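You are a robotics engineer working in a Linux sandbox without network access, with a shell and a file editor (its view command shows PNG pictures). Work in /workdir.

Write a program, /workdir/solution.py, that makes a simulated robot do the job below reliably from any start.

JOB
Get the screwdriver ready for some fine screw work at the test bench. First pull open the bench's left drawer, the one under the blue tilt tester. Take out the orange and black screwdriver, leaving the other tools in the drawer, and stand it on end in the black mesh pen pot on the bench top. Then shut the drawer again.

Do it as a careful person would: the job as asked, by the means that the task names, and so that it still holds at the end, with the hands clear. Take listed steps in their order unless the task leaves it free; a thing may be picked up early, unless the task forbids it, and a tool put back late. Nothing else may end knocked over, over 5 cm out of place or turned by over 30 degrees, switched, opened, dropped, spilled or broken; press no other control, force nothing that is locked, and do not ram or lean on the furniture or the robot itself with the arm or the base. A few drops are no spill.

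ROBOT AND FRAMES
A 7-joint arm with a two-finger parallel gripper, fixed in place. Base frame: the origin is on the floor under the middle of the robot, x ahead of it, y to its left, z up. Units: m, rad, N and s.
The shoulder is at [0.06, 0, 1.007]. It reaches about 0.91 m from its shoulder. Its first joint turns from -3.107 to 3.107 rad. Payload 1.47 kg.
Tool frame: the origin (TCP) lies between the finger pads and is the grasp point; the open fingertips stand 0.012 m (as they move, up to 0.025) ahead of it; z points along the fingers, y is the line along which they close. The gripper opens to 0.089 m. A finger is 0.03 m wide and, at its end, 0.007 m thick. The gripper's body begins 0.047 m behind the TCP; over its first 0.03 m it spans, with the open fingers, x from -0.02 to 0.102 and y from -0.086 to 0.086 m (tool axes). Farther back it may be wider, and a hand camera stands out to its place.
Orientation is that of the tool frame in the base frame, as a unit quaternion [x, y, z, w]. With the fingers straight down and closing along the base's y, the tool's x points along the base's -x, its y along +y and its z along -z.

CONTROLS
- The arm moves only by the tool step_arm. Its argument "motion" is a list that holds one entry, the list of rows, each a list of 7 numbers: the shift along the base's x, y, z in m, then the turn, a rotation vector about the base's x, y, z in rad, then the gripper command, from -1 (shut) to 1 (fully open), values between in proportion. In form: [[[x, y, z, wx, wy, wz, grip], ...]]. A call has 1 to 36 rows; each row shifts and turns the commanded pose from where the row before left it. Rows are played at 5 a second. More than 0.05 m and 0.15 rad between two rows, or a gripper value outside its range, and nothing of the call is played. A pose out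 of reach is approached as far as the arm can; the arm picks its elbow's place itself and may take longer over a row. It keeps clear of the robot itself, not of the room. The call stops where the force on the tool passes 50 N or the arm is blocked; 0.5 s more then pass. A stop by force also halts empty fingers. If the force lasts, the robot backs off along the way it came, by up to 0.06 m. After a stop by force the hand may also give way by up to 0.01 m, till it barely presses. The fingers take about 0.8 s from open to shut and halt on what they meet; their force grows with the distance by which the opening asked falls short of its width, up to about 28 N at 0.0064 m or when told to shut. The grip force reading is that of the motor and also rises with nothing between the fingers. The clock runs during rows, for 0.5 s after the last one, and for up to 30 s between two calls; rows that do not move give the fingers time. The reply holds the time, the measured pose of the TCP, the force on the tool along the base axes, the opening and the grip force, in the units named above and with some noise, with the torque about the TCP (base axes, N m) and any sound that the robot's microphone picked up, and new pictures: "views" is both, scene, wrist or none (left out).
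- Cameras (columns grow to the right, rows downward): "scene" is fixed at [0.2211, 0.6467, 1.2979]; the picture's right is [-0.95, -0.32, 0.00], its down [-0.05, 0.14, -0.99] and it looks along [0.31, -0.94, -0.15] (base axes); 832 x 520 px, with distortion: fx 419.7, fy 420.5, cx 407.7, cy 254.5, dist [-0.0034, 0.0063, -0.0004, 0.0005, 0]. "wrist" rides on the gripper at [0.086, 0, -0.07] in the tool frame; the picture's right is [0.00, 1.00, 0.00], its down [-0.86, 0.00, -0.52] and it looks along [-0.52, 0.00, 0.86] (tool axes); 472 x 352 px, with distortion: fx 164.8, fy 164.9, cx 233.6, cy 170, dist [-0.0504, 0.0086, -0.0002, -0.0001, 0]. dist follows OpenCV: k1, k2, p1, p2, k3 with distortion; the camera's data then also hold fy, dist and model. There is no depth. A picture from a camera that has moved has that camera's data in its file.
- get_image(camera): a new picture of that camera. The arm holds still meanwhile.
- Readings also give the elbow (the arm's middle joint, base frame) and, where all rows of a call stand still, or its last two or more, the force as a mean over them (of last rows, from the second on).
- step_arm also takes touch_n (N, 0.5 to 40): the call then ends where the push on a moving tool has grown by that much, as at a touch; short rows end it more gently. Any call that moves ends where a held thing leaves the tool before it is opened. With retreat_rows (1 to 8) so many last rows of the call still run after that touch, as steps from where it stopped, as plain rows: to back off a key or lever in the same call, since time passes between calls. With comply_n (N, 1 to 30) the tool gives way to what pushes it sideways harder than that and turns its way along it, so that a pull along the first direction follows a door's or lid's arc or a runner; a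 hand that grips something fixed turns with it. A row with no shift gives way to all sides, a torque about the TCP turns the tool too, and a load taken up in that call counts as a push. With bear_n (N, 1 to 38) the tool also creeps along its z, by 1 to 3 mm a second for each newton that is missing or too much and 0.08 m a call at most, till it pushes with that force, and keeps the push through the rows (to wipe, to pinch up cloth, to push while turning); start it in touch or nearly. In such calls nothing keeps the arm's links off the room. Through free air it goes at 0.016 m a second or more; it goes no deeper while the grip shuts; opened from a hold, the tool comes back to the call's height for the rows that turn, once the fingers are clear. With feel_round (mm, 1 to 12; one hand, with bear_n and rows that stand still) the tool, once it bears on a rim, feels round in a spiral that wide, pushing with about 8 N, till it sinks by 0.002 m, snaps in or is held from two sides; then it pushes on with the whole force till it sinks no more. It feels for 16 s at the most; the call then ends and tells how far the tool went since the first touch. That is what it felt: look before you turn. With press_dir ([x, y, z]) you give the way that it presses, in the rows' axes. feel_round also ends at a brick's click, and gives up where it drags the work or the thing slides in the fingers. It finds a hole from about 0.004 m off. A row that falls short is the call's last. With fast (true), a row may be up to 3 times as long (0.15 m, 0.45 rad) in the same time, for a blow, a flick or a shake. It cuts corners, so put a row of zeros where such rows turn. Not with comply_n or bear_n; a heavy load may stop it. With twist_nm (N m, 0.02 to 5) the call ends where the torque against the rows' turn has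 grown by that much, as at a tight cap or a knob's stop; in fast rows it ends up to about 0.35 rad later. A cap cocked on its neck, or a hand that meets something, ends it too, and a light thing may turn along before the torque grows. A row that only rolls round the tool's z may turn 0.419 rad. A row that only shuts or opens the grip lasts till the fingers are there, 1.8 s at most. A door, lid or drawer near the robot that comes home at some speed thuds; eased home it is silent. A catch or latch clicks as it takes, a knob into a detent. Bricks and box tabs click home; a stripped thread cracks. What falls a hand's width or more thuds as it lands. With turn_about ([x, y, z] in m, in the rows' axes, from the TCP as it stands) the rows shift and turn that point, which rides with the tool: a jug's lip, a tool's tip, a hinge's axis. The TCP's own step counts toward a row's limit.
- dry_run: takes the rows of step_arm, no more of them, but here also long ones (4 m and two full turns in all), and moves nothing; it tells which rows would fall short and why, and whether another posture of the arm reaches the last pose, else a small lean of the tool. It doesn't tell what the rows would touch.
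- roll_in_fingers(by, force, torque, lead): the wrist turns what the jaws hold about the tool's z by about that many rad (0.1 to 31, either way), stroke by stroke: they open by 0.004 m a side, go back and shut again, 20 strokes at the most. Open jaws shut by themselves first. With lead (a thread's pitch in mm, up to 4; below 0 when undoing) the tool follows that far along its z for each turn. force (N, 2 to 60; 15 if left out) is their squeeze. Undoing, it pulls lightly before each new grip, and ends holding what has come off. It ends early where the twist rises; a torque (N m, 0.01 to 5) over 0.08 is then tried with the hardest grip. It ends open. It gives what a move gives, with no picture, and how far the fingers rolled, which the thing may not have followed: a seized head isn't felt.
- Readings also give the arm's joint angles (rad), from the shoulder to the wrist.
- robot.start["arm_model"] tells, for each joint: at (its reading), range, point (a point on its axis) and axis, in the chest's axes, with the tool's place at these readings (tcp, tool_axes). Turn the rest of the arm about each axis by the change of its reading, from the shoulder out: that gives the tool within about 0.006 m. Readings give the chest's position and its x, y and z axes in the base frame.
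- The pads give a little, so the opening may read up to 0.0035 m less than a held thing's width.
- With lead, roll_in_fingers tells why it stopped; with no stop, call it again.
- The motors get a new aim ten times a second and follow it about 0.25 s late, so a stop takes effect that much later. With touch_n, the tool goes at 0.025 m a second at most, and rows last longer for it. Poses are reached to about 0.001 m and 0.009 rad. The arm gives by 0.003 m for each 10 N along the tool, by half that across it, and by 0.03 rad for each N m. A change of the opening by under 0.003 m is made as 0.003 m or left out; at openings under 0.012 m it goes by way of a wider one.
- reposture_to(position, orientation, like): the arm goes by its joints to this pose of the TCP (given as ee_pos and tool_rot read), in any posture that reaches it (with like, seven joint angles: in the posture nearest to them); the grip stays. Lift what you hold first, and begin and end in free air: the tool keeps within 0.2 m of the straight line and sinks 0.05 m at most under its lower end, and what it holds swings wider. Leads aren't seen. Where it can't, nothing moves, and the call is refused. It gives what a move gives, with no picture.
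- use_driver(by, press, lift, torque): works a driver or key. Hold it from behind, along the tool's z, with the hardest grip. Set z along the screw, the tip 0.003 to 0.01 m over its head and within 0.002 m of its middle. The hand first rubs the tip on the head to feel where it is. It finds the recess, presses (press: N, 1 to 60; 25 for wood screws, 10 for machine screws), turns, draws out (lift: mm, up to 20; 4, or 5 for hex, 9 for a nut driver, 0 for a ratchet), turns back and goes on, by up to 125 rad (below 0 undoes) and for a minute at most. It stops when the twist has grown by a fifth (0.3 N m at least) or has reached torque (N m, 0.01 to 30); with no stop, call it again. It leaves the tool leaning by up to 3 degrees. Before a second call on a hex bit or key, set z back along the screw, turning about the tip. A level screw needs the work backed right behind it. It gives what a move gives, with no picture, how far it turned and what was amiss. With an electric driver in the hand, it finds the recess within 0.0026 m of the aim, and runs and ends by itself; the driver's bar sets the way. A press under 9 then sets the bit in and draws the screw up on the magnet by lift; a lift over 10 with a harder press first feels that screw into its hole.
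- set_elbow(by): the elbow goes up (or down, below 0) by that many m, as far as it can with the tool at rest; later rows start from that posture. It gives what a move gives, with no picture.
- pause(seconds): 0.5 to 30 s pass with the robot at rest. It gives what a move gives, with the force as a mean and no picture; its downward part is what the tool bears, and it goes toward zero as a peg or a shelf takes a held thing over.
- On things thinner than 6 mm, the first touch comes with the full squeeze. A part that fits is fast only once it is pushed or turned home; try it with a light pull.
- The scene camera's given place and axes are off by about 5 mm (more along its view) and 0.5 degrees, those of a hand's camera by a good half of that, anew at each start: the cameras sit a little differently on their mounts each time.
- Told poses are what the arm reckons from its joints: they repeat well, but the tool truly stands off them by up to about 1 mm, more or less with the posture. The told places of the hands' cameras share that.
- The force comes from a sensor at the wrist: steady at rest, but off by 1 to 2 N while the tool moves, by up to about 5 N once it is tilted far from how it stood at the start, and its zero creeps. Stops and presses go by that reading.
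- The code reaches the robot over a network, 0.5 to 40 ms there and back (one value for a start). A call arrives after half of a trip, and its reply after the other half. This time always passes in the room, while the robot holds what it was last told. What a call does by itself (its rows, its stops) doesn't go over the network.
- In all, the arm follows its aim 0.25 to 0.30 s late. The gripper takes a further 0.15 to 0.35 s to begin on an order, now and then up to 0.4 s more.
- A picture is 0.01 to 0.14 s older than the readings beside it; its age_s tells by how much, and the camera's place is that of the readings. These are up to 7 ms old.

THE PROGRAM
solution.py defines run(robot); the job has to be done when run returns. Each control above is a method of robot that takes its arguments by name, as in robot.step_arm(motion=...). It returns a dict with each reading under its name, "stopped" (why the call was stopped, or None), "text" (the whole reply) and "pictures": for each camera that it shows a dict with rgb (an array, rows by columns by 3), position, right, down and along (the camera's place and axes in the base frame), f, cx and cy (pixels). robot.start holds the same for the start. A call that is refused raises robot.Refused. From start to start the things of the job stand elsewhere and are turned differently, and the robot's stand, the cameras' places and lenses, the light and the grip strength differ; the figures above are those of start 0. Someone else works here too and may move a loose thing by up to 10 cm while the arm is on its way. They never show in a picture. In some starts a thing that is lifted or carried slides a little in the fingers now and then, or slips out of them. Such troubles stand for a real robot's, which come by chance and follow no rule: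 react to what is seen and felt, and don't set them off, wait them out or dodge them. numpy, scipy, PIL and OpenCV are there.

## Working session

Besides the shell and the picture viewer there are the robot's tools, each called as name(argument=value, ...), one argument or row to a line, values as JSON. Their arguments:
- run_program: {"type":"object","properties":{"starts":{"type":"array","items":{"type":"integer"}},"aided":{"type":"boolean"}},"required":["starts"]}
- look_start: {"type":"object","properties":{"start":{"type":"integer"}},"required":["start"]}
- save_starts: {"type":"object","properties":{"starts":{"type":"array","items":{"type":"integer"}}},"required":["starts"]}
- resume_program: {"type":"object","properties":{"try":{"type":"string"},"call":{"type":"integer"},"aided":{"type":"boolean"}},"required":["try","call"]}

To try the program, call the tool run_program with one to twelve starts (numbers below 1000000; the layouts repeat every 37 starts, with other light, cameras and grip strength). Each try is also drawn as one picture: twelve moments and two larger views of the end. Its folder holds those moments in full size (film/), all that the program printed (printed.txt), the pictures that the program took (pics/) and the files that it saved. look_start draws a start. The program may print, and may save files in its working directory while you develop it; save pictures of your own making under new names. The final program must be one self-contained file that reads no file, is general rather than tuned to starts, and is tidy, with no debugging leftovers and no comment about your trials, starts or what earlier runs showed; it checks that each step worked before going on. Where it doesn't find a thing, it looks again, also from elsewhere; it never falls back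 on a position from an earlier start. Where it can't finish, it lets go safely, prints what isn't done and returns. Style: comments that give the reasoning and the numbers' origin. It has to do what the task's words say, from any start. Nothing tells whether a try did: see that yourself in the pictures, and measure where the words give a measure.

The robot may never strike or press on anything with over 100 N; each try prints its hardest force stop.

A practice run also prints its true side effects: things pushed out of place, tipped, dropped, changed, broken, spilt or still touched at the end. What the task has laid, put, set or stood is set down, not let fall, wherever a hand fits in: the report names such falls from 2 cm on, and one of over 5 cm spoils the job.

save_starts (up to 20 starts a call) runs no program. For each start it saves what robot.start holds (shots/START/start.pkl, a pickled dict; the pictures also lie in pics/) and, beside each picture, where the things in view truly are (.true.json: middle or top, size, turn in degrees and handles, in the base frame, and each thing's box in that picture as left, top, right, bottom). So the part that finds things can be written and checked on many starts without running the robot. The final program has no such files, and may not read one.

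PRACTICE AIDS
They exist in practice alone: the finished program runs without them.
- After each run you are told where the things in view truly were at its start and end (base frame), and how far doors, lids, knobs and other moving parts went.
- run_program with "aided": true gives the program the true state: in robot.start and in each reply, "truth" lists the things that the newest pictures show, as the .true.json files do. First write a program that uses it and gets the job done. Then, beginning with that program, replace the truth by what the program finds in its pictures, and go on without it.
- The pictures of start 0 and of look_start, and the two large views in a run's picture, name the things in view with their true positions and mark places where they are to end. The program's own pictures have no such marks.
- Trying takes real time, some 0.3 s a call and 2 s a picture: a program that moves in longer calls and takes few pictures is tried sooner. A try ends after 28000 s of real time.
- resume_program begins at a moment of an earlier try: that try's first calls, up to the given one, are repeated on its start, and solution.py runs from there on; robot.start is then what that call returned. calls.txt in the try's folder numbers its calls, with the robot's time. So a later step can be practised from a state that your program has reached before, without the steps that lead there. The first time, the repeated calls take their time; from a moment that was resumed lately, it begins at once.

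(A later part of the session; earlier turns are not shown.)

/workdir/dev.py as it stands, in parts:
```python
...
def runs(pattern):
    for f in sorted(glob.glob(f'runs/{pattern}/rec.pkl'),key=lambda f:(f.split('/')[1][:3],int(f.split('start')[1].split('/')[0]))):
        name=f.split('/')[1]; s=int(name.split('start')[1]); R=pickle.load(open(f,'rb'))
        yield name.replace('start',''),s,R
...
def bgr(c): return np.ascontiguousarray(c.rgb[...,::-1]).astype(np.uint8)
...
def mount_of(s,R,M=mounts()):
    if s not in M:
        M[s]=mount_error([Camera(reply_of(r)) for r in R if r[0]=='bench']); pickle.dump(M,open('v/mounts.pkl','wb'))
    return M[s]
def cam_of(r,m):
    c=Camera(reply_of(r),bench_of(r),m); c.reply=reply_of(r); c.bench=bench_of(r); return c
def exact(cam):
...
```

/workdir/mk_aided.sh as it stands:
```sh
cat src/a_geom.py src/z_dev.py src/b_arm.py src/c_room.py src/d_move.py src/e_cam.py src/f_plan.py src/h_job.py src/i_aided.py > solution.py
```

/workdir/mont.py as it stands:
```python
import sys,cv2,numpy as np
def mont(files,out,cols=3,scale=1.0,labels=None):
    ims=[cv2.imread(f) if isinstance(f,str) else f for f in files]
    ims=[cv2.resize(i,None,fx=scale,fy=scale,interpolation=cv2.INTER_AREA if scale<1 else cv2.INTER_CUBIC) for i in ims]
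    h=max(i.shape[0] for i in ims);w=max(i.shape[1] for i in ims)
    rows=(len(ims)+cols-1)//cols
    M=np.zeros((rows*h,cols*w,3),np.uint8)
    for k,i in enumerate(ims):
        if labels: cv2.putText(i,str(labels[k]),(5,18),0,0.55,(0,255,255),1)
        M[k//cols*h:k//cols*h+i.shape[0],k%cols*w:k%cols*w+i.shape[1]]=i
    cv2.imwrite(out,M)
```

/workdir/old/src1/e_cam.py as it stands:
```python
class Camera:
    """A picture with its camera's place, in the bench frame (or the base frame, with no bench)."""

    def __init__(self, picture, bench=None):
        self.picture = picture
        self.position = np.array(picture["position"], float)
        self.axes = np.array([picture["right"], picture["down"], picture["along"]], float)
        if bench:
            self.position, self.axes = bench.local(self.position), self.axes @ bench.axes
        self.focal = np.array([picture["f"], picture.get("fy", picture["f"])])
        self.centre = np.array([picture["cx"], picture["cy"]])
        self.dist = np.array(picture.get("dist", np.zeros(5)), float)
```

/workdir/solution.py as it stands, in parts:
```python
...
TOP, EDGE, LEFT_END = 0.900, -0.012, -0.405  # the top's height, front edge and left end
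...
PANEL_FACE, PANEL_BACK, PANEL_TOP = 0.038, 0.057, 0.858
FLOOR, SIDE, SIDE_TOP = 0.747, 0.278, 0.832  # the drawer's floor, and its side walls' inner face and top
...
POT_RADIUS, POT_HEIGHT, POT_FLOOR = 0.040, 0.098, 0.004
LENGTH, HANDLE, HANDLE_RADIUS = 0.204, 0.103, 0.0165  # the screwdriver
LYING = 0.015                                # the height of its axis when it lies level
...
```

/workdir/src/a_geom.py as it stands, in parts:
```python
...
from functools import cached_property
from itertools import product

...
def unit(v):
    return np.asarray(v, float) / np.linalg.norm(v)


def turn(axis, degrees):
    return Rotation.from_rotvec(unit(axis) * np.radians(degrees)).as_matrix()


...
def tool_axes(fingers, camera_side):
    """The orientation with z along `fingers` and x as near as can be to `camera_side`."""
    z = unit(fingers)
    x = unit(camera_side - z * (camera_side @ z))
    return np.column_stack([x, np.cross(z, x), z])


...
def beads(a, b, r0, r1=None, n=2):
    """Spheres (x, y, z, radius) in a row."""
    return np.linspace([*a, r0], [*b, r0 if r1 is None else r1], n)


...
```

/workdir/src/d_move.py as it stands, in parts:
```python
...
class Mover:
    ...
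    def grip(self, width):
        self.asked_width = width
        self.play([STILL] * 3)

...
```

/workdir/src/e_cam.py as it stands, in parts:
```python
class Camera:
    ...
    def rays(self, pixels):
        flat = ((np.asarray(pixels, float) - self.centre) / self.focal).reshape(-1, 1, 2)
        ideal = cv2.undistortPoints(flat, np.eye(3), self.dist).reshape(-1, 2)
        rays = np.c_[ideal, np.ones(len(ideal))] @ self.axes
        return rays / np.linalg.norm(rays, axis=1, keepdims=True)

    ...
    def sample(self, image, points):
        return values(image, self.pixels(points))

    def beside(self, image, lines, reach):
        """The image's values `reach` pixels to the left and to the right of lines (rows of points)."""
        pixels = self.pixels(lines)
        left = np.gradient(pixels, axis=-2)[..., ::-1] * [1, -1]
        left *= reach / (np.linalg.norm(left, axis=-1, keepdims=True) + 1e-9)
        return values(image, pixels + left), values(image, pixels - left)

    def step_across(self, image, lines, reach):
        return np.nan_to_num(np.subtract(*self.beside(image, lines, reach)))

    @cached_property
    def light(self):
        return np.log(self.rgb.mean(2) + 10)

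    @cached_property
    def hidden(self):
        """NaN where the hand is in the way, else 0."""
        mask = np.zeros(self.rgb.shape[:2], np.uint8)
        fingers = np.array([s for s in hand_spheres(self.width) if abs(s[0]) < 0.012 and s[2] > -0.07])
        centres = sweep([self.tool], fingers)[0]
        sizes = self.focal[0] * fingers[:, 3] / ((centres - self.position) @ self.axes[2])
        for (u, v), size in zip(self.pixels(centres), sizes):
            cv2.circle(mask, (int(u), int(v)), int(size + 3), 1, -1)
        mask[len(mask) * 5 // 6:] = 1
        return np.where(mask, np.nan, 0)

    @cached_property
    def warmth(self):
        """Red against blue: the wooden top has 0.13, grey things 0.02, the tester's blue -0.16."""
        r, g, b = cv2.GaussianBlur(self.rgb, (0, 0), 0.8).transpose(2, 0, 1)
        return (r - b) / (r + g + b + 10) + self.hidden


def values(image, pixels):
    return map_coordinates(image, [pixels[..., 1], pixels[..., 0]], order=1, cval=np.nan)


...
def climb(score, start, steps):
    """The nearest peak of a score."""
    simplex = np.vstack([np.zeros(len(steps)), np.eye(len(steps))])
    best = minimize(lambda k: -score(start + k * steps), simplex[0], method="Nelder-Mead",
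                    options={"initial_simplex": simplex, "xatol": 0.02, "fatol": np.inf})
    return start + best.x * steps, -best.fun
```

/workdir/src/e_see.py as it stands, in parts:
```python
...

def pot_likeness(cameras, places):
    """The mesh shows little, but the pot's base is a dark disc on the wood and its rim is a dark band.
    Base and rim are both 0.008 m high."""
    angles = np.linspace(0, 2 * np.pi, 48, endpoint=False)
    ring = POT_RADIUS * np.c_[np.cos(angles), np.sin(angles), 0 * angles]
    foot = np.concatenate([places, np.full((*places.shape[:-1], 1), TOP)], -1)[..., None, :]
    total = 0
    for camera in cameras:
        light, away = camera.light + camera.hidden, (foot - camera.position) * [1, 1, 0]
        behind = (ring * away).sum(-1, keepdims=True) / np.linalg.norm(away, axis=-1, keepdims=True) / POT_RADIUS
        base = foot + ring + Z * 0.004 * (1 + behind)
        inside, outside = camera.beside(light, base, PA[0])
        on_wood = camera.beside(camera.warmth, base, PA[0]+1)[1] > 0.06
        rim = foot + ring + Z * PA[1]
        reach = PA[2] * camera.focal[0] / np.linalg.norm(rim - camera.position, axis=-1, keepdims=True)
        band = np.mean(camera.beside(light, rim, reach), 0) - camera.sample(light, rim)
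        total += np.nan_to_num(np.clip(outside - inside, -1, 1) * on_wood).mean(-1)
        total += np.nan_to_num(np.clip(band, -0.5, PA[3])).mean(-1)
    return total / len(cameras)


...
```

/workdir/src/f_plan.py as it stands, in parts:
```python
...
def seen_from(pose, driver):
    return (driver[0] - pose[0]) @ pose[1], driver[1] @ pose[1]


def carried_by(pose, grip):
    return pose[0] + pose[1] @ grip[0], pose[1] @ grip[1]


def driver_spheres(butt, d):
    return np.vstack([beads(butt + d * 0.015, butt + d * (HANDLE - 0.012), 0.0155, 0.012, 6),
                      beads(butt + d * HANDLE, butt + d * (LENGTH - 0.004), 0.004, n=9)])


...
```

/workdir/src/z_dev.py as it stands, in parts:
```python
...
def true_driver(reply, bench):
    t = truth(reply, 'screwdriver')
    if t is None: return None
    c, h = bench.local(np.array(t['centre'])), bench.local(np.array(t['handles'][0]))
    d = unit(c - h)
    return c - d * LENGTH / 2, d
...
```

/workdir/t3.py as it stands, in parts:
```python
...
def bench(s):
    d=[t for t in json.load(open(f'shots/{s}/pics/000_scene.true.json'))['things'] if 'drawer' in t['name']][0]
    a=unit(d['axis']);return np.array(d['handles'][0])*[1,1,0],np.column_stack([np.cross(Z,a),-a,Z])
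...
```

View /workdir/v/m.png

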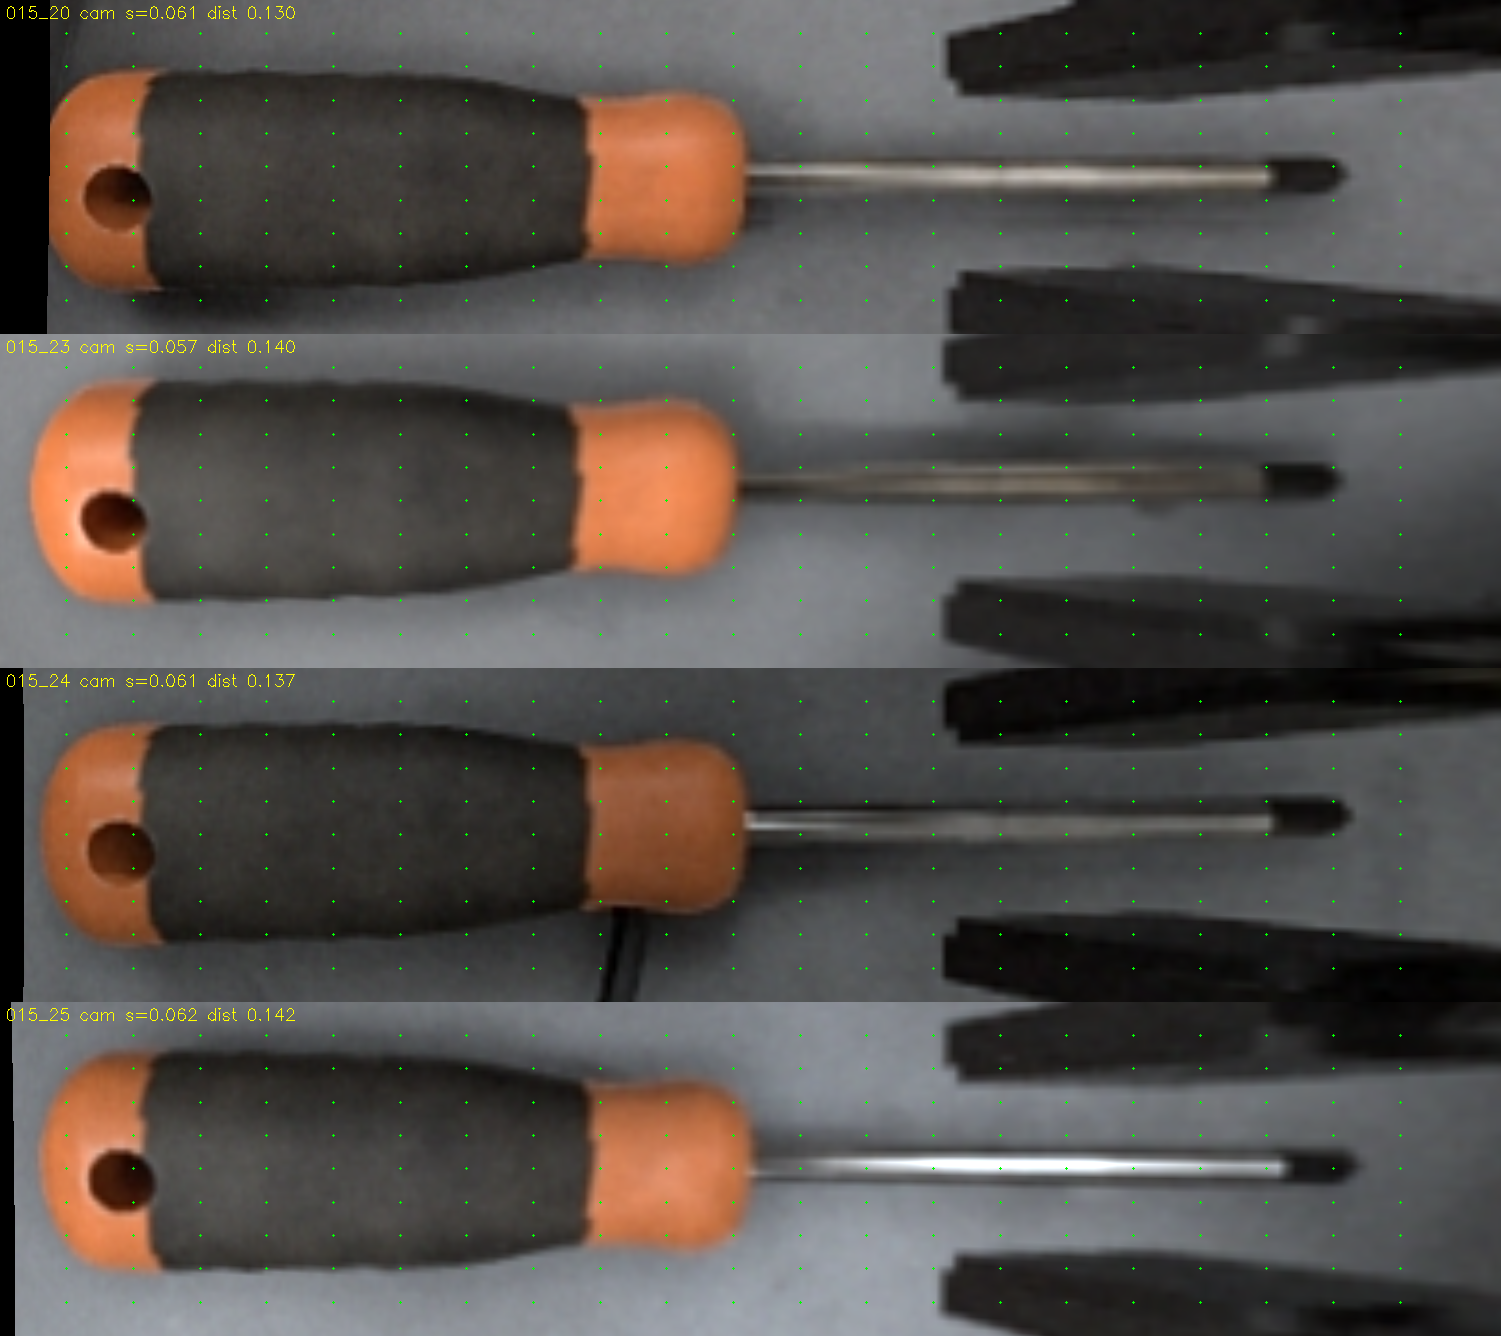

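```bash
cd /workdir; python3 - <<'E'
s=open('src/e_see.py').read()
a=s.index('def pot_likeness(')
s=s[:a]+'''def circle(count):
    angles = np.linspace(0, 2 * np.pi, count, endpoint=False)
    return np.c_[np.cos(angles), np.sin(angles), np.zeros(count)]


def pot_likeness(cameras, places):
    """The mesh shows little, but the pot's base is a dark disc on the wood and its rim a dark band; both are
    0.008 m high. The pot may be perched on an instrument's foot, which lifts it a little."""
    ring, likeness = POT_RADIUS * circle(48), []
    for height, camera in product((TOP, TOP + 0.003), cameras):
        foot = np.concatenate([places, np.full((*places.shape[:-1], 1), height)], -1)[..., None, :]
        light, away = camera.light + camera.hidden, (foot - camera.position) * [1, 1, 0]
        behind = (ring * away).sum(-1, keepdims=True) / np.linalg.norm(away, axis=-1, keepdims=True) / POT_RADIUS
        base = foot + ring + Z * 0.004 * (1 + behind)
        inside, outside = camera.beside(light, base, 2)
        on_wood = camera.beside(camera.warmth, base, 3)[1] > 0.06
        rim = foot + ring + Z * 0.0925
        reach = 0.006 * camera.focal[0] / np.linalg.norm(rim - camera.position, axis=-1, keepdims=True)
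        band = np.mean(camera.beside(light, rim, reach), 0) - camera.sample(light, rim)
        likeness.append(np.nan_to_num([np.clip(outside - inside, -1, 1) * on_wood, np.clip(band, -0.5, 0.8)]).sum(0))
    return np.reshape(likeness, (2, len(cameras), *places.shape[:-1], -1)).mean((1, -1)).max(0)


def locate_pot(cameras, near, reach, least=0.6):
    """The pot's middle on the bench top, or None. Seen whole it scores about 1, other things up to 0.5."""
    steps = np.arange(-reach, reach, 0.004)
    places = np.array([p for p in near + np.array(list(product(steps, steps))) if EDGE + 0.015 < p[1] < 0.2])
    place, likeness = climb(lambda p: pot_likeness(cameras, p), places[pot_likeness(cameras, places).argmax()],
                            np.full(2, 0.002))
    log('   pot', place, likeness)  # DEV
    return place if likeness > least else None


# The screwdriver is known by a (butt, direction) pair. Its handle is round: orange cap, black grip and orange
# collar, each given here by its colour and its (distance from the butt, radius) profile.
PARTS = [(255, [(0, 0.006), (0.002, 0.011), (0.006, 0.0152), (0.010, 0.0163), (0.014, 0.0163)]),
         (0, [(0.014, 0.0163), (0.05, 0.016), (0.064, 0.0148), (0.076, 0.012)]),
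         (255, [(0.076, 0.012), (0.092, 0.0128), (0.098, 0.011), (0.1005, 0.005)])]
PARTS = [(colour, np.vstack([circle(20) * r + Z * s for s, r in profile])) for colour, profile in PARTS]
CAP, COLLAR = 0.007, 0.088


def across(d):
    """Axes whose z is d, and whose x is level."""
    return tool_axes(d, np.cross(Z, d) + X * 1e-6)


class Window:
    """The part of a picture round a guess at the screwdriver, in which drawings of it are compared with what shows."""

    def __init__(self, camera, guess, margin=0.012):
        self.camera = camera
        ends = guess[0] + np.outer([CAP, COLLAR], guess[1])
        corners = camera.pixels(ends[:, None] + np.array(list(product((-1, 1), repeat=3))) * (0.014 + margin))
        self.low, high = (np.clip(edge((0, 1)), 0, camera.orange.shape[::-1]).astype(int)
                          for edge in (corners.min, corners.max))
        self.seen = camera.orange[self.low[1]:high[1], self.low[0]:high[0]]

    def drawn(self, driver):
        canvas = np.zeros(np.multiply(self.seen.shape, 4), np.uint8)
        eye, axes = (self.camera.position - driver[0]) @ driver[1], across(driver[1])
        for colour, points in sorted(PARTS, key=lambda part: -np.abs(part[1][:, 2] - eye).min()):  # far ones first
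            pixels = (self.camera.pixels(driver[0] + points @ axes.T) - self.low + 0.5) * 4 - 0.5
            cv2.fillConvexPoly(canvas, cv2.convexHull(np.round(pixels * 16).astype(np.int32)), colour, shift=4)
        return cv2.resize(canvas, self.seen.shape[::-1], interpolation=cv2.INTER_AREA) / 255

    def match(self, driver):
        """1 where the orange lies just as drawn, 0 where none of it does."""
        if not self.seen.size:
            return 0
        drawn = self.drawn(driver)
        return 2 * np.nansum(drawn * self.seen) / (np.nansum(drawn ** 2 + self.seen ** 2) + 10)


def nudged(driver, shift, swing):
    """The screwdriver shifted and swung about its handle's middle, in the axes that `across` gives."""
    axes = across(driver[1])
    d = unit(driver[1] + axes[:, :2] @ swing)
    return driver[0] + (driver[1] - d) * 0.05 + axes @ shift, d


def fit_driver(cameras, guess):
    """The screwdriver's pose near the guess, and how well each picture agrees with it."""
    for size in (0.004, 0.0015):
        windows = [Window(camera, guess) for camera in cameras]
        by, _ = climb(lambda k: sum(w.match(nudged(guess, k[:3], k[3:])) for w in windows),
                      np.zeros(5), np.array([1, 1, 1, 20, 20]) * size)
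        guess = nudged(guess, by[:3], by[3:])
    return guess, [w.match(guess) for w in windows]


def orange_points(cameras):
    """Where the lines of sight to orange spots meet, from any two pictures."""
    points = []
    for a, b in combinations(cameras, 2):
        for u, v in product(a.orange_rays, b.orange_rays):
            (s, t), *_ = np.linalg.lstsq(np.c_[u, -v], b.position - a.position, rcond=None)
            p, q = a.position + s * u, b.position + t * v
            if min(s, t) > 0.05 and np.linalg.norm(p - q) < 0.008:
                points.append((p + q) / 2)
    return points


def locate_driver(cameras):
    """The screwdriver, however it lies or stands, or None: two orange spots as far apart as cap and collar."""
    guesses = [(cap - unit(collar - cap) * CAP, unit(collar - cap))
               for cap, collar in permutations(orange_points(cameras), 2)
               if abs(np.linalg.norm(collar - cap) - (COLLAR - CAP)) < 0.015]
    guesses.sort(key=lambda guess: -sum(Window(camera, guess).match(guess) for camera in cameras))
    fits = [fit_driver(cameras, guess) for guess in guesses[:2]]
    return max(fits, key=lambda fit: sum(fit[1]), default=None), fits
'''
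open('src/e_see.py','w').write(s)
s=open('src/e_cam.py').read()
s=s.replace('''

def values(''','''
    @cached_property
    def orange(self):
        """The share of each pixel that is orange. Red against green is 0.2 and more for it, and 0.08 for wood."""
        r, g, b = cv2.GaussianBlur(self.rgb, (0, 0), 0.6).transpose(2, 0, 1)
        sure = ((r - g) / (r + g + 10) > 0.15) & ((g - b) / (g + b + 10) > 0.06)
        full = cv2.dilate(((r - g) * sure).astype(np.float32), np.ones((5, 5)))
        return np.clip((r - g) / np.maximum(full, 1) * 1.25 - 0.125, 0, 1) * (full > 8) + self.hidden

    @cached_property
    def orange_rays(self):
        mask = cv2.morphologyEx((self.orange > 0.5).astype(np.uint8), cv2.MORPH_CLOSE, np.ones((3, 3)))
        _, _, stats, middles = cv2.connectedComponentsWithStats(mask)
        spots = middles[1:][stats[1:, cv2.CC_STAT_AREA] > 12]
        return self.rays(spots) if len(spots) else []


def values(''')
open('src/e_cam.py','w').write(s)
E
sed -i 's/^from itertools import product/from itertools import combinations, permutations, product/' src/a_geom.py
cat >> dev.py <<'E'
def log(*a): pass
def derr(e,t):
    A=across(t[1]); A=A*[1,np.sign(A[2,1]) or 1,1]
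    return np.r_[((e[0]+e[1]*.124)-(t[0]+t[1]*.124))@A*1000,np.degrees((e[1]@A)[:2])]
E
cat > t15.py <<'E'
from dev import *
E=[]
for name,s,R in runs('01[45]_*'):
    m=mount_of(s,R); last=None
    for i,r in enumerate(R[:-1]):
        if r[0]=='find' and R[i+1][0]=='find' and R[i-1][0]!='find' and i<17:
            cams=[cam_of(x,m) for x in R[i:i+2]]; t=exact(cams[0]); t0=time.time()
            best,fits=locate_driver(cams)
            if not best: print(name,i,'NONE',t); continue
            e=derr(best[0],t); E.append(e)
            print(name,i,e.round(1),np.round([f[1] for f in fits],2).ravel(),'%.1f'%(time.time()-t0),'' if abs(t[1][2])<.02 else best[0])
print(np.median(E,0),np.std(E,0))
E
python3 t15.py
```

```text
014_7 2 [-1.2 -7.8  0.5 -0.7 -5.6] [0.94 0.94 0.81 0.85] 0.2 
014_7 7 [-0.7 -4.9  0.4 -0.7 -3.8] [0.94 0.93 0.82 0.84] 0.2 
014_9 2 [-2.5 -8.5 -0.3 -2.3 -7. ] [0.93 0.93 0.86 0.84] 0.2 
014_9 7 [-0.8 -4.   0.5 -1.  -4.4] [0.93 0.93 0.84 0.83] 0.2 
014_13 2 [ -2.5 -12.3  -1.5  -2.2  -7.7] [0.94 0.94 0.83 0.82] 0.2 
014_13 7 [-1.2 -7.5 -0.2 -1.  -5.2] [0.93 0.93 0.83 0.82] 0.2 
014_14 2 [ 0.9 -6.5  0.6 -0.3 -4.7] [0.93 0.94 0.85 0.83] 0.2 
014_14 7 [ 1.9 -8.2  1.   0.4 -6.3] [0.94 0.95 0.84 0.83] 0.2 
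014_17 2 [-0.3 -2.9 -0.5 -0.4 -3.2] [0.93 0.93 0.83 0.83] 0.2 
014_17 7 [-0.4 -4.  -0.7 -0.5 -4.1] [0.93 0.94 0.83 0.82] 0.2 
014_17 12 [-2.6  2.5 -0.3 -1.9  1. ] [0.93 0.94 0.83 0.83] 0.2 (array([-0.142, -0.148,  0.768]), array([-0.045, -0.993, -0.107]))
014_18 2 [-0.4 -2.7 -1.  -0.7 -2.9] [0.92 0.93 0.84 0.83] 0.2 
014_18 7 [ 0.8 -5.4 -1.9  0.4 -4.6] [0.92 0.93 0.85 0.84] 0.2 
015_17 2 [-1.2 -6.4 -0.5 -0.9 -6.1] [0.93 0.94 0.82 0.83] 0.2 
015_19 2 [-0.8 -8.7 -0.5 -0.2 -5.8] [0.93 0.93 0.83 0.82] 0.2 
015_20 2 [ 1.4 -9.6  1.7  0.6 -7.7] [0.93 0.94 0.84 0.83] 0.2 
015_21 2 [-3.6 -7.6  1.2 -0.5 -4.2] [0.94 0.94 0.8  0.8 ] 0.2 
015_21 7 [-2.4 -9.2  0.7  0.1 -5.6] [0.93 0.93 0.85 0.85] 0.2 
015_22 2 [-0.7 -3.5  0.4  1.  -3.4] [0.92 0.91 0.83 0.84] 0.2 
015_22 9 [1.8 5.3 0.9 0.2 2.8] [0.89 0.84 0.92 0.94] 0.2 (array([ 0.155, -0.033,  0.747]), array([ 0.006, -0.007,  1.   ]))
015_23 2 [-1.8 -9.3  2.3  0.2 -6. ] [0.94 0.94 0.84 0.86] 0.2 
015_24 2 [ 0.7 -8.6 -0.6 -0.4 -5.6] [0.93 0.93 0.8  0.81] 0.2 
015_24 7 [ 0.2 -6.6 -0.2 -0.8 -4.2] [0.93 0.94 0.83 0.81] 0.2 
015_25 2 [-0.6 -1.   0.4 -0.  -4. ] [0.92 0.92 0.83 0.82] 0.2 
015_26 2 [ 0.7 -6.1  3.  -0.5 -4.3] [0.94 0.94 0.83 0.85] 0.2 
015_26 7 [ 0.5 -6.7  2.1 -0.  -6.4] [0.94 0.94 0.84 0.86] 0.2 
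015_26 11 [ 0.1 -4.4  2.6  0.3 -4.2] [0.94 0.94 0.79 0.8 ] 0.2 
015_26 16 [-0.2 -6.   2.8 -0.1 -6. ] [0.93 0.94 0.85 0.86] 0.2 
015_28 2 [-2.1 -5.5 -0.5 -0.1 -4.7] [0.93 0.93 0.83 0.84] 0.2 
[-0.564 -6.359  0.393 -0.372 -4.685] [1.367 3.563 1.247 0.759 2.16 ]
```

```bash
cd /workdir; cat > t16.py <<'E'
from dev import *
L=[];N=[]
for name,s,R in runs('015_start2[03]'):
    m=mount_of(s,R)
    for r in R:
        if r[0] in('find','pre','lifted','sight'):
            c=cam_of(r,m); t=exact(c); w=Window(c,t); dr=w.drawn(t)
            im=np.dstack([np.nan_to_num(w.seen)*0,dr,np.nan_to_num(w.seen)]); k=420/im.shape[0]
            im=cv2.resize((im*255).astype(np.uint8),None,fx=k,fy=k,interpolation=cv2.INTER_NEAREST)
            x=im.shape[1]//2; L.append(im[:,max(0,x-130):x+130].copy());N.append(r[0]+' %.2f'%w.match(t))
mont(L,'v/m.png',6,1,N)
E
python3 t16.py
```

```text
(no output)
```

View /workdir/v/m.png

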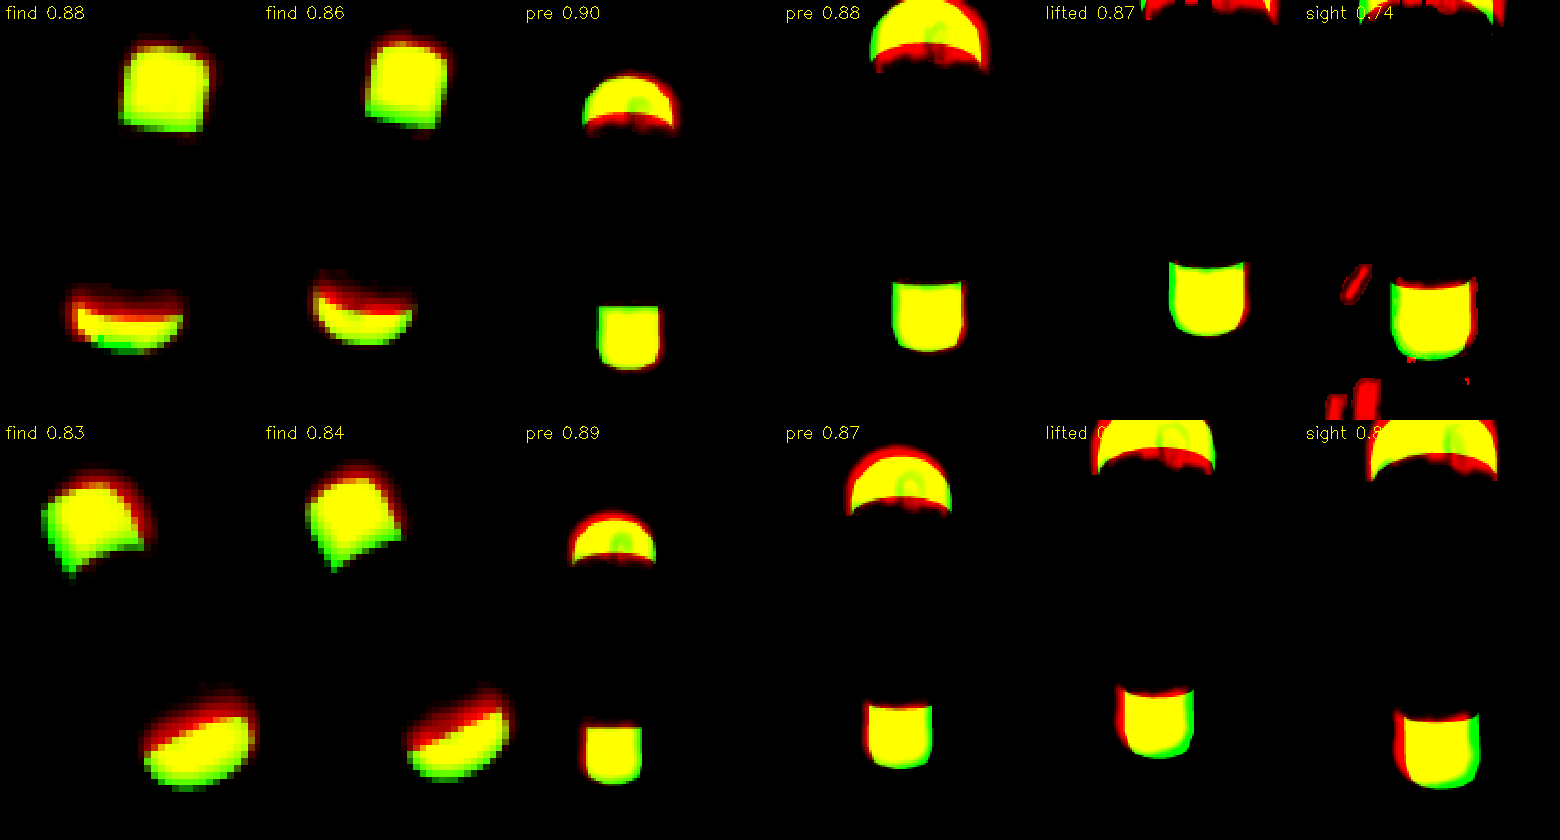

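```bash
cd /workdir; cat > t17.py <<'E'
from dev import *
import dev
def parts(p):
    s0,s1,r1,s2,r2,r3,s3=p
    P=[(255,[(s0,r1*.37),(s0+.002,r1*.675),(s0+.006,r1*.93),(s0+.010,r1),(s1,r1)]),(0,[(s1,r1),(0.05,0.016),(0.064,0.0148),(s2,r2)]),(255,[(s2,r2),(s3-.0085,r3),(s3-.0025,r3*.86),(s3,.005)])]
    dev.PARTS[:]=[(c,np.vstack([circle(20)*r+Z*s for s,r in pr])) for c,pr in P]
W=[]
for name,s,R in runs('01[45]_*'):
    m=mount_of(s,R)
    for r in R[:16]:
        if r[0] in('find','pre','lifted'):
            c=cam_of(r,m); t=exact(c)
            if abs(t[1][2])<.03:
                w=Window(c,t)
                if w.match(t)>.7: W.append([w,t,t,r[0]])
W=W[::2]; print(len(W))
p=np.array([0,.017,.0163,.076,.012,.0128,.1005])
for it in range(3):
    parts(p); B=[]
    for x in W:
        w,t=x[:2]; f=lambda k:nudged(t,np.array([k[0],0,k[1]]),np.array([k[2],0]))
        k,_=climb(lambda k:w.match(f(k)),np.zeros(3),np.array([.001,.001,.01])); x[2]=f(k); B.append(k)
    print(np.mean(B,0)*1000,np.std(B,0)*1000)
    def sc(p):
        parts(p); return np.mean([w.match(e) for w,_,e,_ in W])
    p,v=climb(sc,p,np.ones(7)*.0006); print(p*1000,v)
E
python3 t17.py
```

```text
59
[-0.202 -0.139 -4.931] [ 1.425  1.357 17.646]
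[ -0.57   17.001  16.302  76.72   10.763  12.797 100.501] 0.954098598208576
[-0.24  -0.129 -4.859] [ 1.449  1.314 17.466]
[ -0.57   17.001  16.302  76.72   10.763  12.797 100.501] 0.9551113268160873
[-0.24  -0.129 -4.859] [ 1.449  1.314 17.466]
[ -0.57   17.001  16.302  76.72   10.763  12.797 100.501] 0.9551113268160873
```

```bash
cd /workdir; python3 - <<'E'
s=open('t17.py').read()
s=s.replace("    p,v=climb(sc,p,np.ones(7)*.0006); print(p*1000,v)","""    for j in range(7):
        o=np.linspace(-.001,.001,5); v=[sc(p+np.eye(7)[j]*x) for x in o]; c=np.polyfit(o,v,2); p[j]+=np.clip(-c[1]/2/c[0],-.001,.001) if c[0]<0 else o[np.argmax(v)]
    print(p*1000,sc(p))""")
s+='''
parts(p)
for lab in ('find','pre','lifted'):
    E=[derr(fit_driver([w.camera],t)[0],t) for w,t,_,l in W if l==lab]; print(lab,np.median(E,0),np.std(E,0))
'''
open('t17.py','w').write(s)
E
python3 t17.py
```

```text
59
[-0.202 -0.139 -4.931] [ 1.425  1.357 17.646]
[ -0.625  17.023  16.31   76.512  11.002  12.736 100.67 ] 0.954011283816646
[-0.23  -0.108 -5.224] [ 1.429  1.339 17.436]
[ -0.725  17.009  16.273  76.628  10.891  12.716 100.721] 0.9548894561374413
[-0.229 -0.131 -4.643] [ 1.47   1.345 16.682]
[ -0.765  17.021  16.26   76.671  10.899  12.702 100.747] 0.9548942183677825
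find [0.082 1.049 0.599 0.151 0.304] [2.345 2.699 1.318 1.468 1.956]
pre [-0.335  0.002  0.085 -0.392 -0.352] [1.628 2.502 1.157 0.642 1.231]
lifted [-0.535 -2.666 -0.741 -0.075 -2.345] [1.6   0.945 0.626 1.104 0.523]
```

```bash
cd /workdir; python3 - <<'E'
s=open('src/e_see.py').read()
a=s.index('PARTS = [(255'); b=s.index('PARTS = [(colour')
s=s[:a]+'''PARTS = [(255, [(-0.0007, 0.006), (0.0013, 0.011), (0.005, 0.0152), (0.009, 0.0163), (0.017, 0.0163)]),
         (0, [(0.017, 0.0163), (0.05, 0.016), (0.064, 0.0148), (0.0767, 0.011)]),
         (255, [(0.0767, 0.011), (0.092, 0.0127), (0.098, 0.011), (0.1007, 0.005)])]
'''+s[b:]
s=s.replace("CAP, COLLAR = 0.007, 0.088","CAP, COLLAR = 0.009, 0.088")
open('src/e_see.py','w').write(s)
E
python3 t15.py | cut -c1-150 | tail -22
```

```text
014_17 2 [-0.5 -1.1 -1.3 -0.6 -2.1] [0.94 0.94 0.84 0.84] 0.3 
014_17 7 [ 0.4  0.3 -1.5  0.3 -0.3] [0.93 0.94 0.84 0.84] 0.3 
014_17 12 [-1.5  7.7 -1.4 -1.   5.1] [0.94 0.94 0.86 0.85] 0.3 (array([-0.143, -0.147,  0.765]), array([-0.03 , -0.999, -0.036]))
014_18 2 [-0.3 -2.2 -2.3 -0.4 -1.9] [0.94 0.94 0.86 0.85] 0.3 
014_18 7 [ 1.  -5.8 -3.   0.8 -3.7] [0.93 0.94 0.86 0.86] 0.3 
015_17 2 [-1.  -3.5 -0.7 -0.7 -3.5] [0.94 0.94 0.84 0.84] 0.3 
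015_19 2 [-2.2 -5.2 -1.7 -1.5 -2.4] [0.94 0.94 0.85 0.85] 0.3 
015_20 2 [ 0.  -1.7  1.6 -0.6 -1.1] [0.94 0.94 0.85 0.84] 0.3 
015_21 2 [-4.  -5.5  1.6 -1.3 -1.5] [0.94 0.94 0.83 0.83] 0.3 
015_21 7 [-3.5 -2.9  1.2 -1.2  0.7] [0.94 0.94 0.86 0.86] 0.3 
015_22 2 [-0.6  1.4 -0.2  1.3 -0.4] [0.93 0.93 0.85 0.85] 0.3 
015_22 9 [ 0.7  4.9  0.5 -0.2  2.3] [0.91 0.86 0.92 0.93] 0.3 (array([ 0.154, -0.032,  0.747]), array([ 0.002, -0.016,  1.   ]))
015_23 2 [-3.3 -2.7  2.8 -1.3  0.3] [0.94 0.94 0.85 0.87] 0.3 
015_24 2 [ 1.6  1.4 -0.5  0.5  2. ] [0.93 0.92 0.82 0.82] 0.3 
015_24 7 [ 0.1  1.5 -0.4 -0.8  2.4] [0.94 0.94 0.84 0.83] 0.3 
015_25 2 [-0.1  1.4 -0.7  0.3 -1.4] [0.94 0.93 0.84 0.83] 0.3 
015_26 2 [-1.  -1.9  2.6 -1.7 -0.9] [0.94 0.94 0.83 0.83] 0.3 
015_26 7 [-1.1 -1.1  2.  -1.7 -0.7] [0.94 0.94 0.87 0.87] 0.3 
015_26 11 [-1.  -1.8  2.8 -0.8 -0.6] [0.94 0.94 0.84 0.83] 0.3 
015_26 16 [-1.4  2.   3.2 -1.2  1.5] [0.94 0.95 0.87 0.86] 0.3 
015_28 2 [-1.1  2.6 -0.7  0.6  2. ] [0.93 0.94 0.85 0.85] 0.3 
[-0.454 -0.84  -0.099 -0.606 -0.365] [1.461 3.251 1.59  1.039 2.027]
```

```bash
cd /workdir; python3 - <<'E'
s=open('src/e_see.py').read()
a=s.index('def fit_driver('); b=s.index('def orange_points(')
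s=s[:a]+'''def fit_driver(cameras, guess, free=np.ones(5)):
    """The screwdriver's pose near the guess, and how well each picture agrees with it."""
    moves = np.diag([1, 1, 1, 20, 20])[np.flatnonzero(free)]
    for size in (0.004, 0.0015):
        windows = [Window(camera, guess) for camera in cameras]
        by, _ = climb(lambda k: sum(w.match(nudged(guess, k @ moves)) for w in windows),
                      np.zeros(len(moves)), np.full(len(moves), size))
        guess = nudged(guess, by @ moves)
    return guess, [w.match(guess) for w in windows]


def settled(cameras, driver, doubt):
    """Heights are what pictures tell worst. If the screwdriver lies level to within the doubt, the floor tells it."""
    middle = driver[0] + driver[1] * HANDLE / 2
    for height in (FLOOR + LYING, TOP + LYING):
        if abs(middle[2] - height) < doubt and abs(driver[1][2]) < doubt / 0.1:
            d = unit(driver[1] * [1, 1, 0])
            return fit_driver(cameras, (np.r_[middle[:2], height] - d * HANDLE / 2, d), [1, 0, 1, 1, 0])[0]
    return driver


def fit_lying(camera, guess):
    """The screwdriver in a close picture, or None if it is not about where it was."""
    driver, (match,) = fit_driver([camera], guess)
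    log('   close', *driver, match)  # DEV
    return settled([camera], driver, 0.006) if match > 0.8 else None


def fit_held(camera, grip):
    """How the screwdriver sits in the fingers, or None. It can only slide along the pads and pivot between them."""
    window = Window(camera, carried_by(camera.tool, grip), 0.035)
    pinched = grip[0] - grip[1] * grip[0][0] / grip[1][0]

    def slid(by):
        pivot = turn(Y, by[2])
        return pinched + pivot @ (grip[0] - pinched) + [by[0], 0, by[1]], pivot @ grip[1]

    def score(by):  # the small penalty decides for no change where the cap is out of view
        return window.match(carried_by(camera.tool, slid(by))) - (by[1] / 0.04) ** 2 - abs(by[2]) / 1500

    tries = product(np.arange(-0.012, 0.04, 0.006), [0], np.arange(-48, 49, 8))
    by, _ = climb(score, np.array(max(tries, key=score)), np.array([0.003, 0.002, 3]))
    match = window.match(carried_by(camera.tool, slid(by)))
    log('   held', by * [1000, 1000, 1], match)  # DEV
    return slid(by) if match > 0.5 else None


'''+s[b:]
s=s.replace('''def nudged(driver, shift, swing):
    """The screwdriver shifted and swung about its handle's middle, in the axes that `across` gives."""
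    axes = across(driver[1])
    d = unit(driver[1] + axes[:, :2] @ swing)
    return driver[0] + (driver[1] - d) * 0.05 + axes @ shift, d
''','''def nudged(driver, by):
    """The screwdriver shifted (3 numbers) and swung about its handle's middle (2), in the axes that `across` gives."""
    axes = across(driver[1])
    d = unit(driver[1] + axes[:, :2] @ by[3:])
    return driver[0] + (driver[1] - d) * HANDLE / 2 + axes @ by[:3], d
''')
s=s.replace('''    fits = [fit_driver(cameras, guess) for guess in guesses[:2]]
    return max(fits, key=lambda fit: sum(fit[1]), default=None), fits
''','''    fits = [fit_driver(cameras, guess) for guess in guesses[:4]]
    log('   fits', [(np.round(f[0][0], 3), np.round(f[1], 2)) for f in fits])  # DEV
    fits = [(sum(matches), driver) for driver, matches in fits if sorted(matches)[-2] > 0.8]
    return settled(cameras, max(fits, key=lambda fit: fit[0])[1], 0.014) if fits else None


def other_tools(camera, bench, driver):
    """Spheres over what else lies on the drawer's grey floor: flat dark keys, and bright or coloured pliers."""
    cell = 0.002
    ground = np.stack(np.meshgrid(np.arange(0.015 - SIDE, SIDE - 0.015, cell),
                                  np.arange(PANEL_BACK + 0.015 - bench.opened, 0.05, cell), FLOOR), -1)[:, :, 0]
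    light = camera.sample(camera.light + camera.hidden, ground)
    filled = np.uint8(np.nan_to_num(light, nan=np.nanmedian(light)) * 40)
    contrast = light - cv2.medianBlur(filled, 25) / 40
    rays = ground - camera.position
    rays /= np.linalg.norm(rays, axis=-1, keepdims=True)
    free = np.ones(light.shape, bool)
    for *centre, radius in driver_spheres(*driver, 40):
        free &= np.linalg.norm(np.cross(rays, centre - camera.position), axis=-1) > radius * 1.4 + 0.003
    spheres = []
    for mask, radius in ((contrast < -0.25, 0.006), ((contrast > 0.5) | (camera.sample(camera.warmth, ground) > 0.12), 0.015)):
        spheres += [(*xy, FLOOR, radius) for xy in np.unique(np.round(ground[mask & free][:, :2] / radius), axis=0) * radius]
    return np.reshape(spheres, (-1, 4))
''')
open('src/e_see.py','w').write(s)
s=open('src/f_plan.py').read()
s=s.replace('''def driver_spheres(butt, d):
    return np.vstack([beads(butt + d * 0.015, butt + d * (HANDLE - 0.012), 0.0155, 0.012, 6),
                      beads(butt + d * HANDLE, butt + d * (LENGTH - 0.004), 0.004, n=9)])''','''def driver_spheres(butt, d, count=8):
    return np.vstack([beads(butt + d * 0.015, butt + d * (HANDLE - 0.012), 0.0155, 0.012, count),
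                      beads(butt + d * HANDLE, butt + d * (LENGTH - 0.004), 0.004, n=count)])''')
open('src/f_plan.py','w').write(s)
E
cat > t18.py <<'E'
from dev import *
import dev
dev.log=lambda *a:LG.append(a)
LG=[];E=[];H={};L=[];N=[]
for name,s,R in runs('01[45]_*'):
    m=mount_of(s,R); g=None
    for i,r in enumerate(R[:24]):
        if r[0]=='pre':
            c=cam_of(r,m); t=exact(c); d=unit(t[1]*[1,1,0]); e=fit_lying(c,(np.r_[t[0][:2]+[.003,-.003],.762],turn(Z,2)@d))
            if e is None or e[1][2]!=0 or t[1][2]!=0: print(name,i,LG[-1][1:],e)
            else: E.append([*derr(e,t),LG[-1][2][2],LG[-1][1][2]+LG[-1][2][2]*.05-.762,LG[-1][3]])
        if r[0] in('lifted','sight','over'):
            c=cam_of(r,m); t=seen_from(c.tool,true_driver(c.reply,c.bench)); g0=(np.array([.124,0,.036]),unit([-.985,0,-.174]))
            t0=time.time(); e=fit_held(c,g0)
            if e is None: print(name,i,'held none',LG[-1]); continue
            H.setdefault(r[0],[]).append([*((e[0]-t[0])*1000)[[0,2]],np.degrees(e[1][2]-t[1][2]),LG[-1][2],time.time()-t0])
        if r[0]=='find' and i==2:
            c=cam_of(r,m); T=other_tools(c,c.bench,exact(c)); im=cv2.resize(bgr(c)[10:230,80:400],None,fx=1.3,fy=1.3)
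            for p,q in zip((c.pixels(T[:,:3])-[80,10])*1.3,T[:,3]): cv2.circle(im,tuple(p.astype(int)),1,(0,0,255) if q<.01 else (255,0,0),-1)
            L.append(im);N.append(name+' %d'%len(T))
E=np.array(E); print(len(E),E.mean(0),E.std(0),np.abs(E).max(0),E[:,-1].min(),sep='\n')
for k,v in H.items(): print(k,np.mean(v,0),np.std(v,0),np.min(v,0),np.max(v,0))
mont(L,'v/m.png',4,1,N)
E
python3 t18.py
```

```text
014_17 4 (array([-0.16 , -0.104,  0.763]), array([ 0.045, -0.997,  0.065]), np.float64(0.9694469472801606)) (array([-0.16 , -0.104,  0.763]), array([ 0.045, -0.997,  0.065]))
014_17 9 (array([-0.184, -0.14 ,  0.763]), array([ 0.136, -0.988,  0.067]), np.float64(0.9680008304058403)) (array([-0.184, -0.14 ,  0.763]), array([ 0.136, -0.988,  0.067]))
014_17 14 (array([-0.142, -0.147,  0.757]), array([-0.045, -0.997,  0.06 ]), np.float64(0.9624087388320912)) (array([-0.142, -0.147,  0.762]), array([-0.04 , -0.999,  0.   ]))
014_17 15 (array([-0.142, -0.148,  0.758]), array([-0.044, -0.999,  0.021]), np.float64(0.9716094208371175)) (array([-0.142, -0.147,  0.762]), array([-0.037, -0.999,  0.   ]))
014_17 19 (array([-0.142, -0.123,  0.754]), array([-0.029, -0.996,  0.089]), np.float64(0.9615043179923165)) (array([-0.142, -0.123,  0.754]), array([-0.029, -0.996,  0.089]))
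014_17 20 (array([-0.141, -0.123,  0.759]), array([-0.035, -0.999,  0.005]), np.float64(0.971426294073116)) (array([-0.141, -0.122,  0.762]), array([-0.033, -0.999,  0.   ]))
014_18 4 (array([-0.216, -0.1  ,  0.762]), array([ 0.09 , -0.994,  0.07 ]), np.float64(0.9670841693866041)) (array([-0.216, -0.1  ,  0.762]), array([ 0.09 , -0.994,  0.07 ]))
015_17 4 (array([-0.16 , -0.104,  0.762]), array([ 0.049, -0.997,  0.066]), np.float64(0.9695308070110641)) (array([-0.16 , -0.104,  0.762]), array([ 0.049, -0.997,  0.066]))
50
[-0.619  0.     0.024 -0.481  0.     0.001  0.001  0.972]
[2.199 0.    1.403 0.837 0.    0.021 0.002 0.005]
[8.927 0.    5.845 3.998 0.    0.059 0.006 0.98 ]
0.9553451356737592
lifted [ 0.825 -1.344  1.005  0.937  0.534] [0.906 2.256 1.061 0.036 0.104] [-0.305 -8.614 -0.111  0.859  0.396] [3.464 1.645 4.617 0.975 0.74 ]
sight [ 1.065 -1.577  1.019  0.837  0.45 ] [0.898 2.605 1.287 0.055 0.084] [-0.692 -8.075 -1.031  0.731  0.362] [2.08  2.35  4.613 0.939 0.686]
over [ 1.576 -3.664  2.181  0.815  0.532] [1.409 5.284 2.472 0.087 0.093] [  0.023 -20.612   0.491   0.644   0.418] [6.239 2.176 9.991 0.96  0.686]
```

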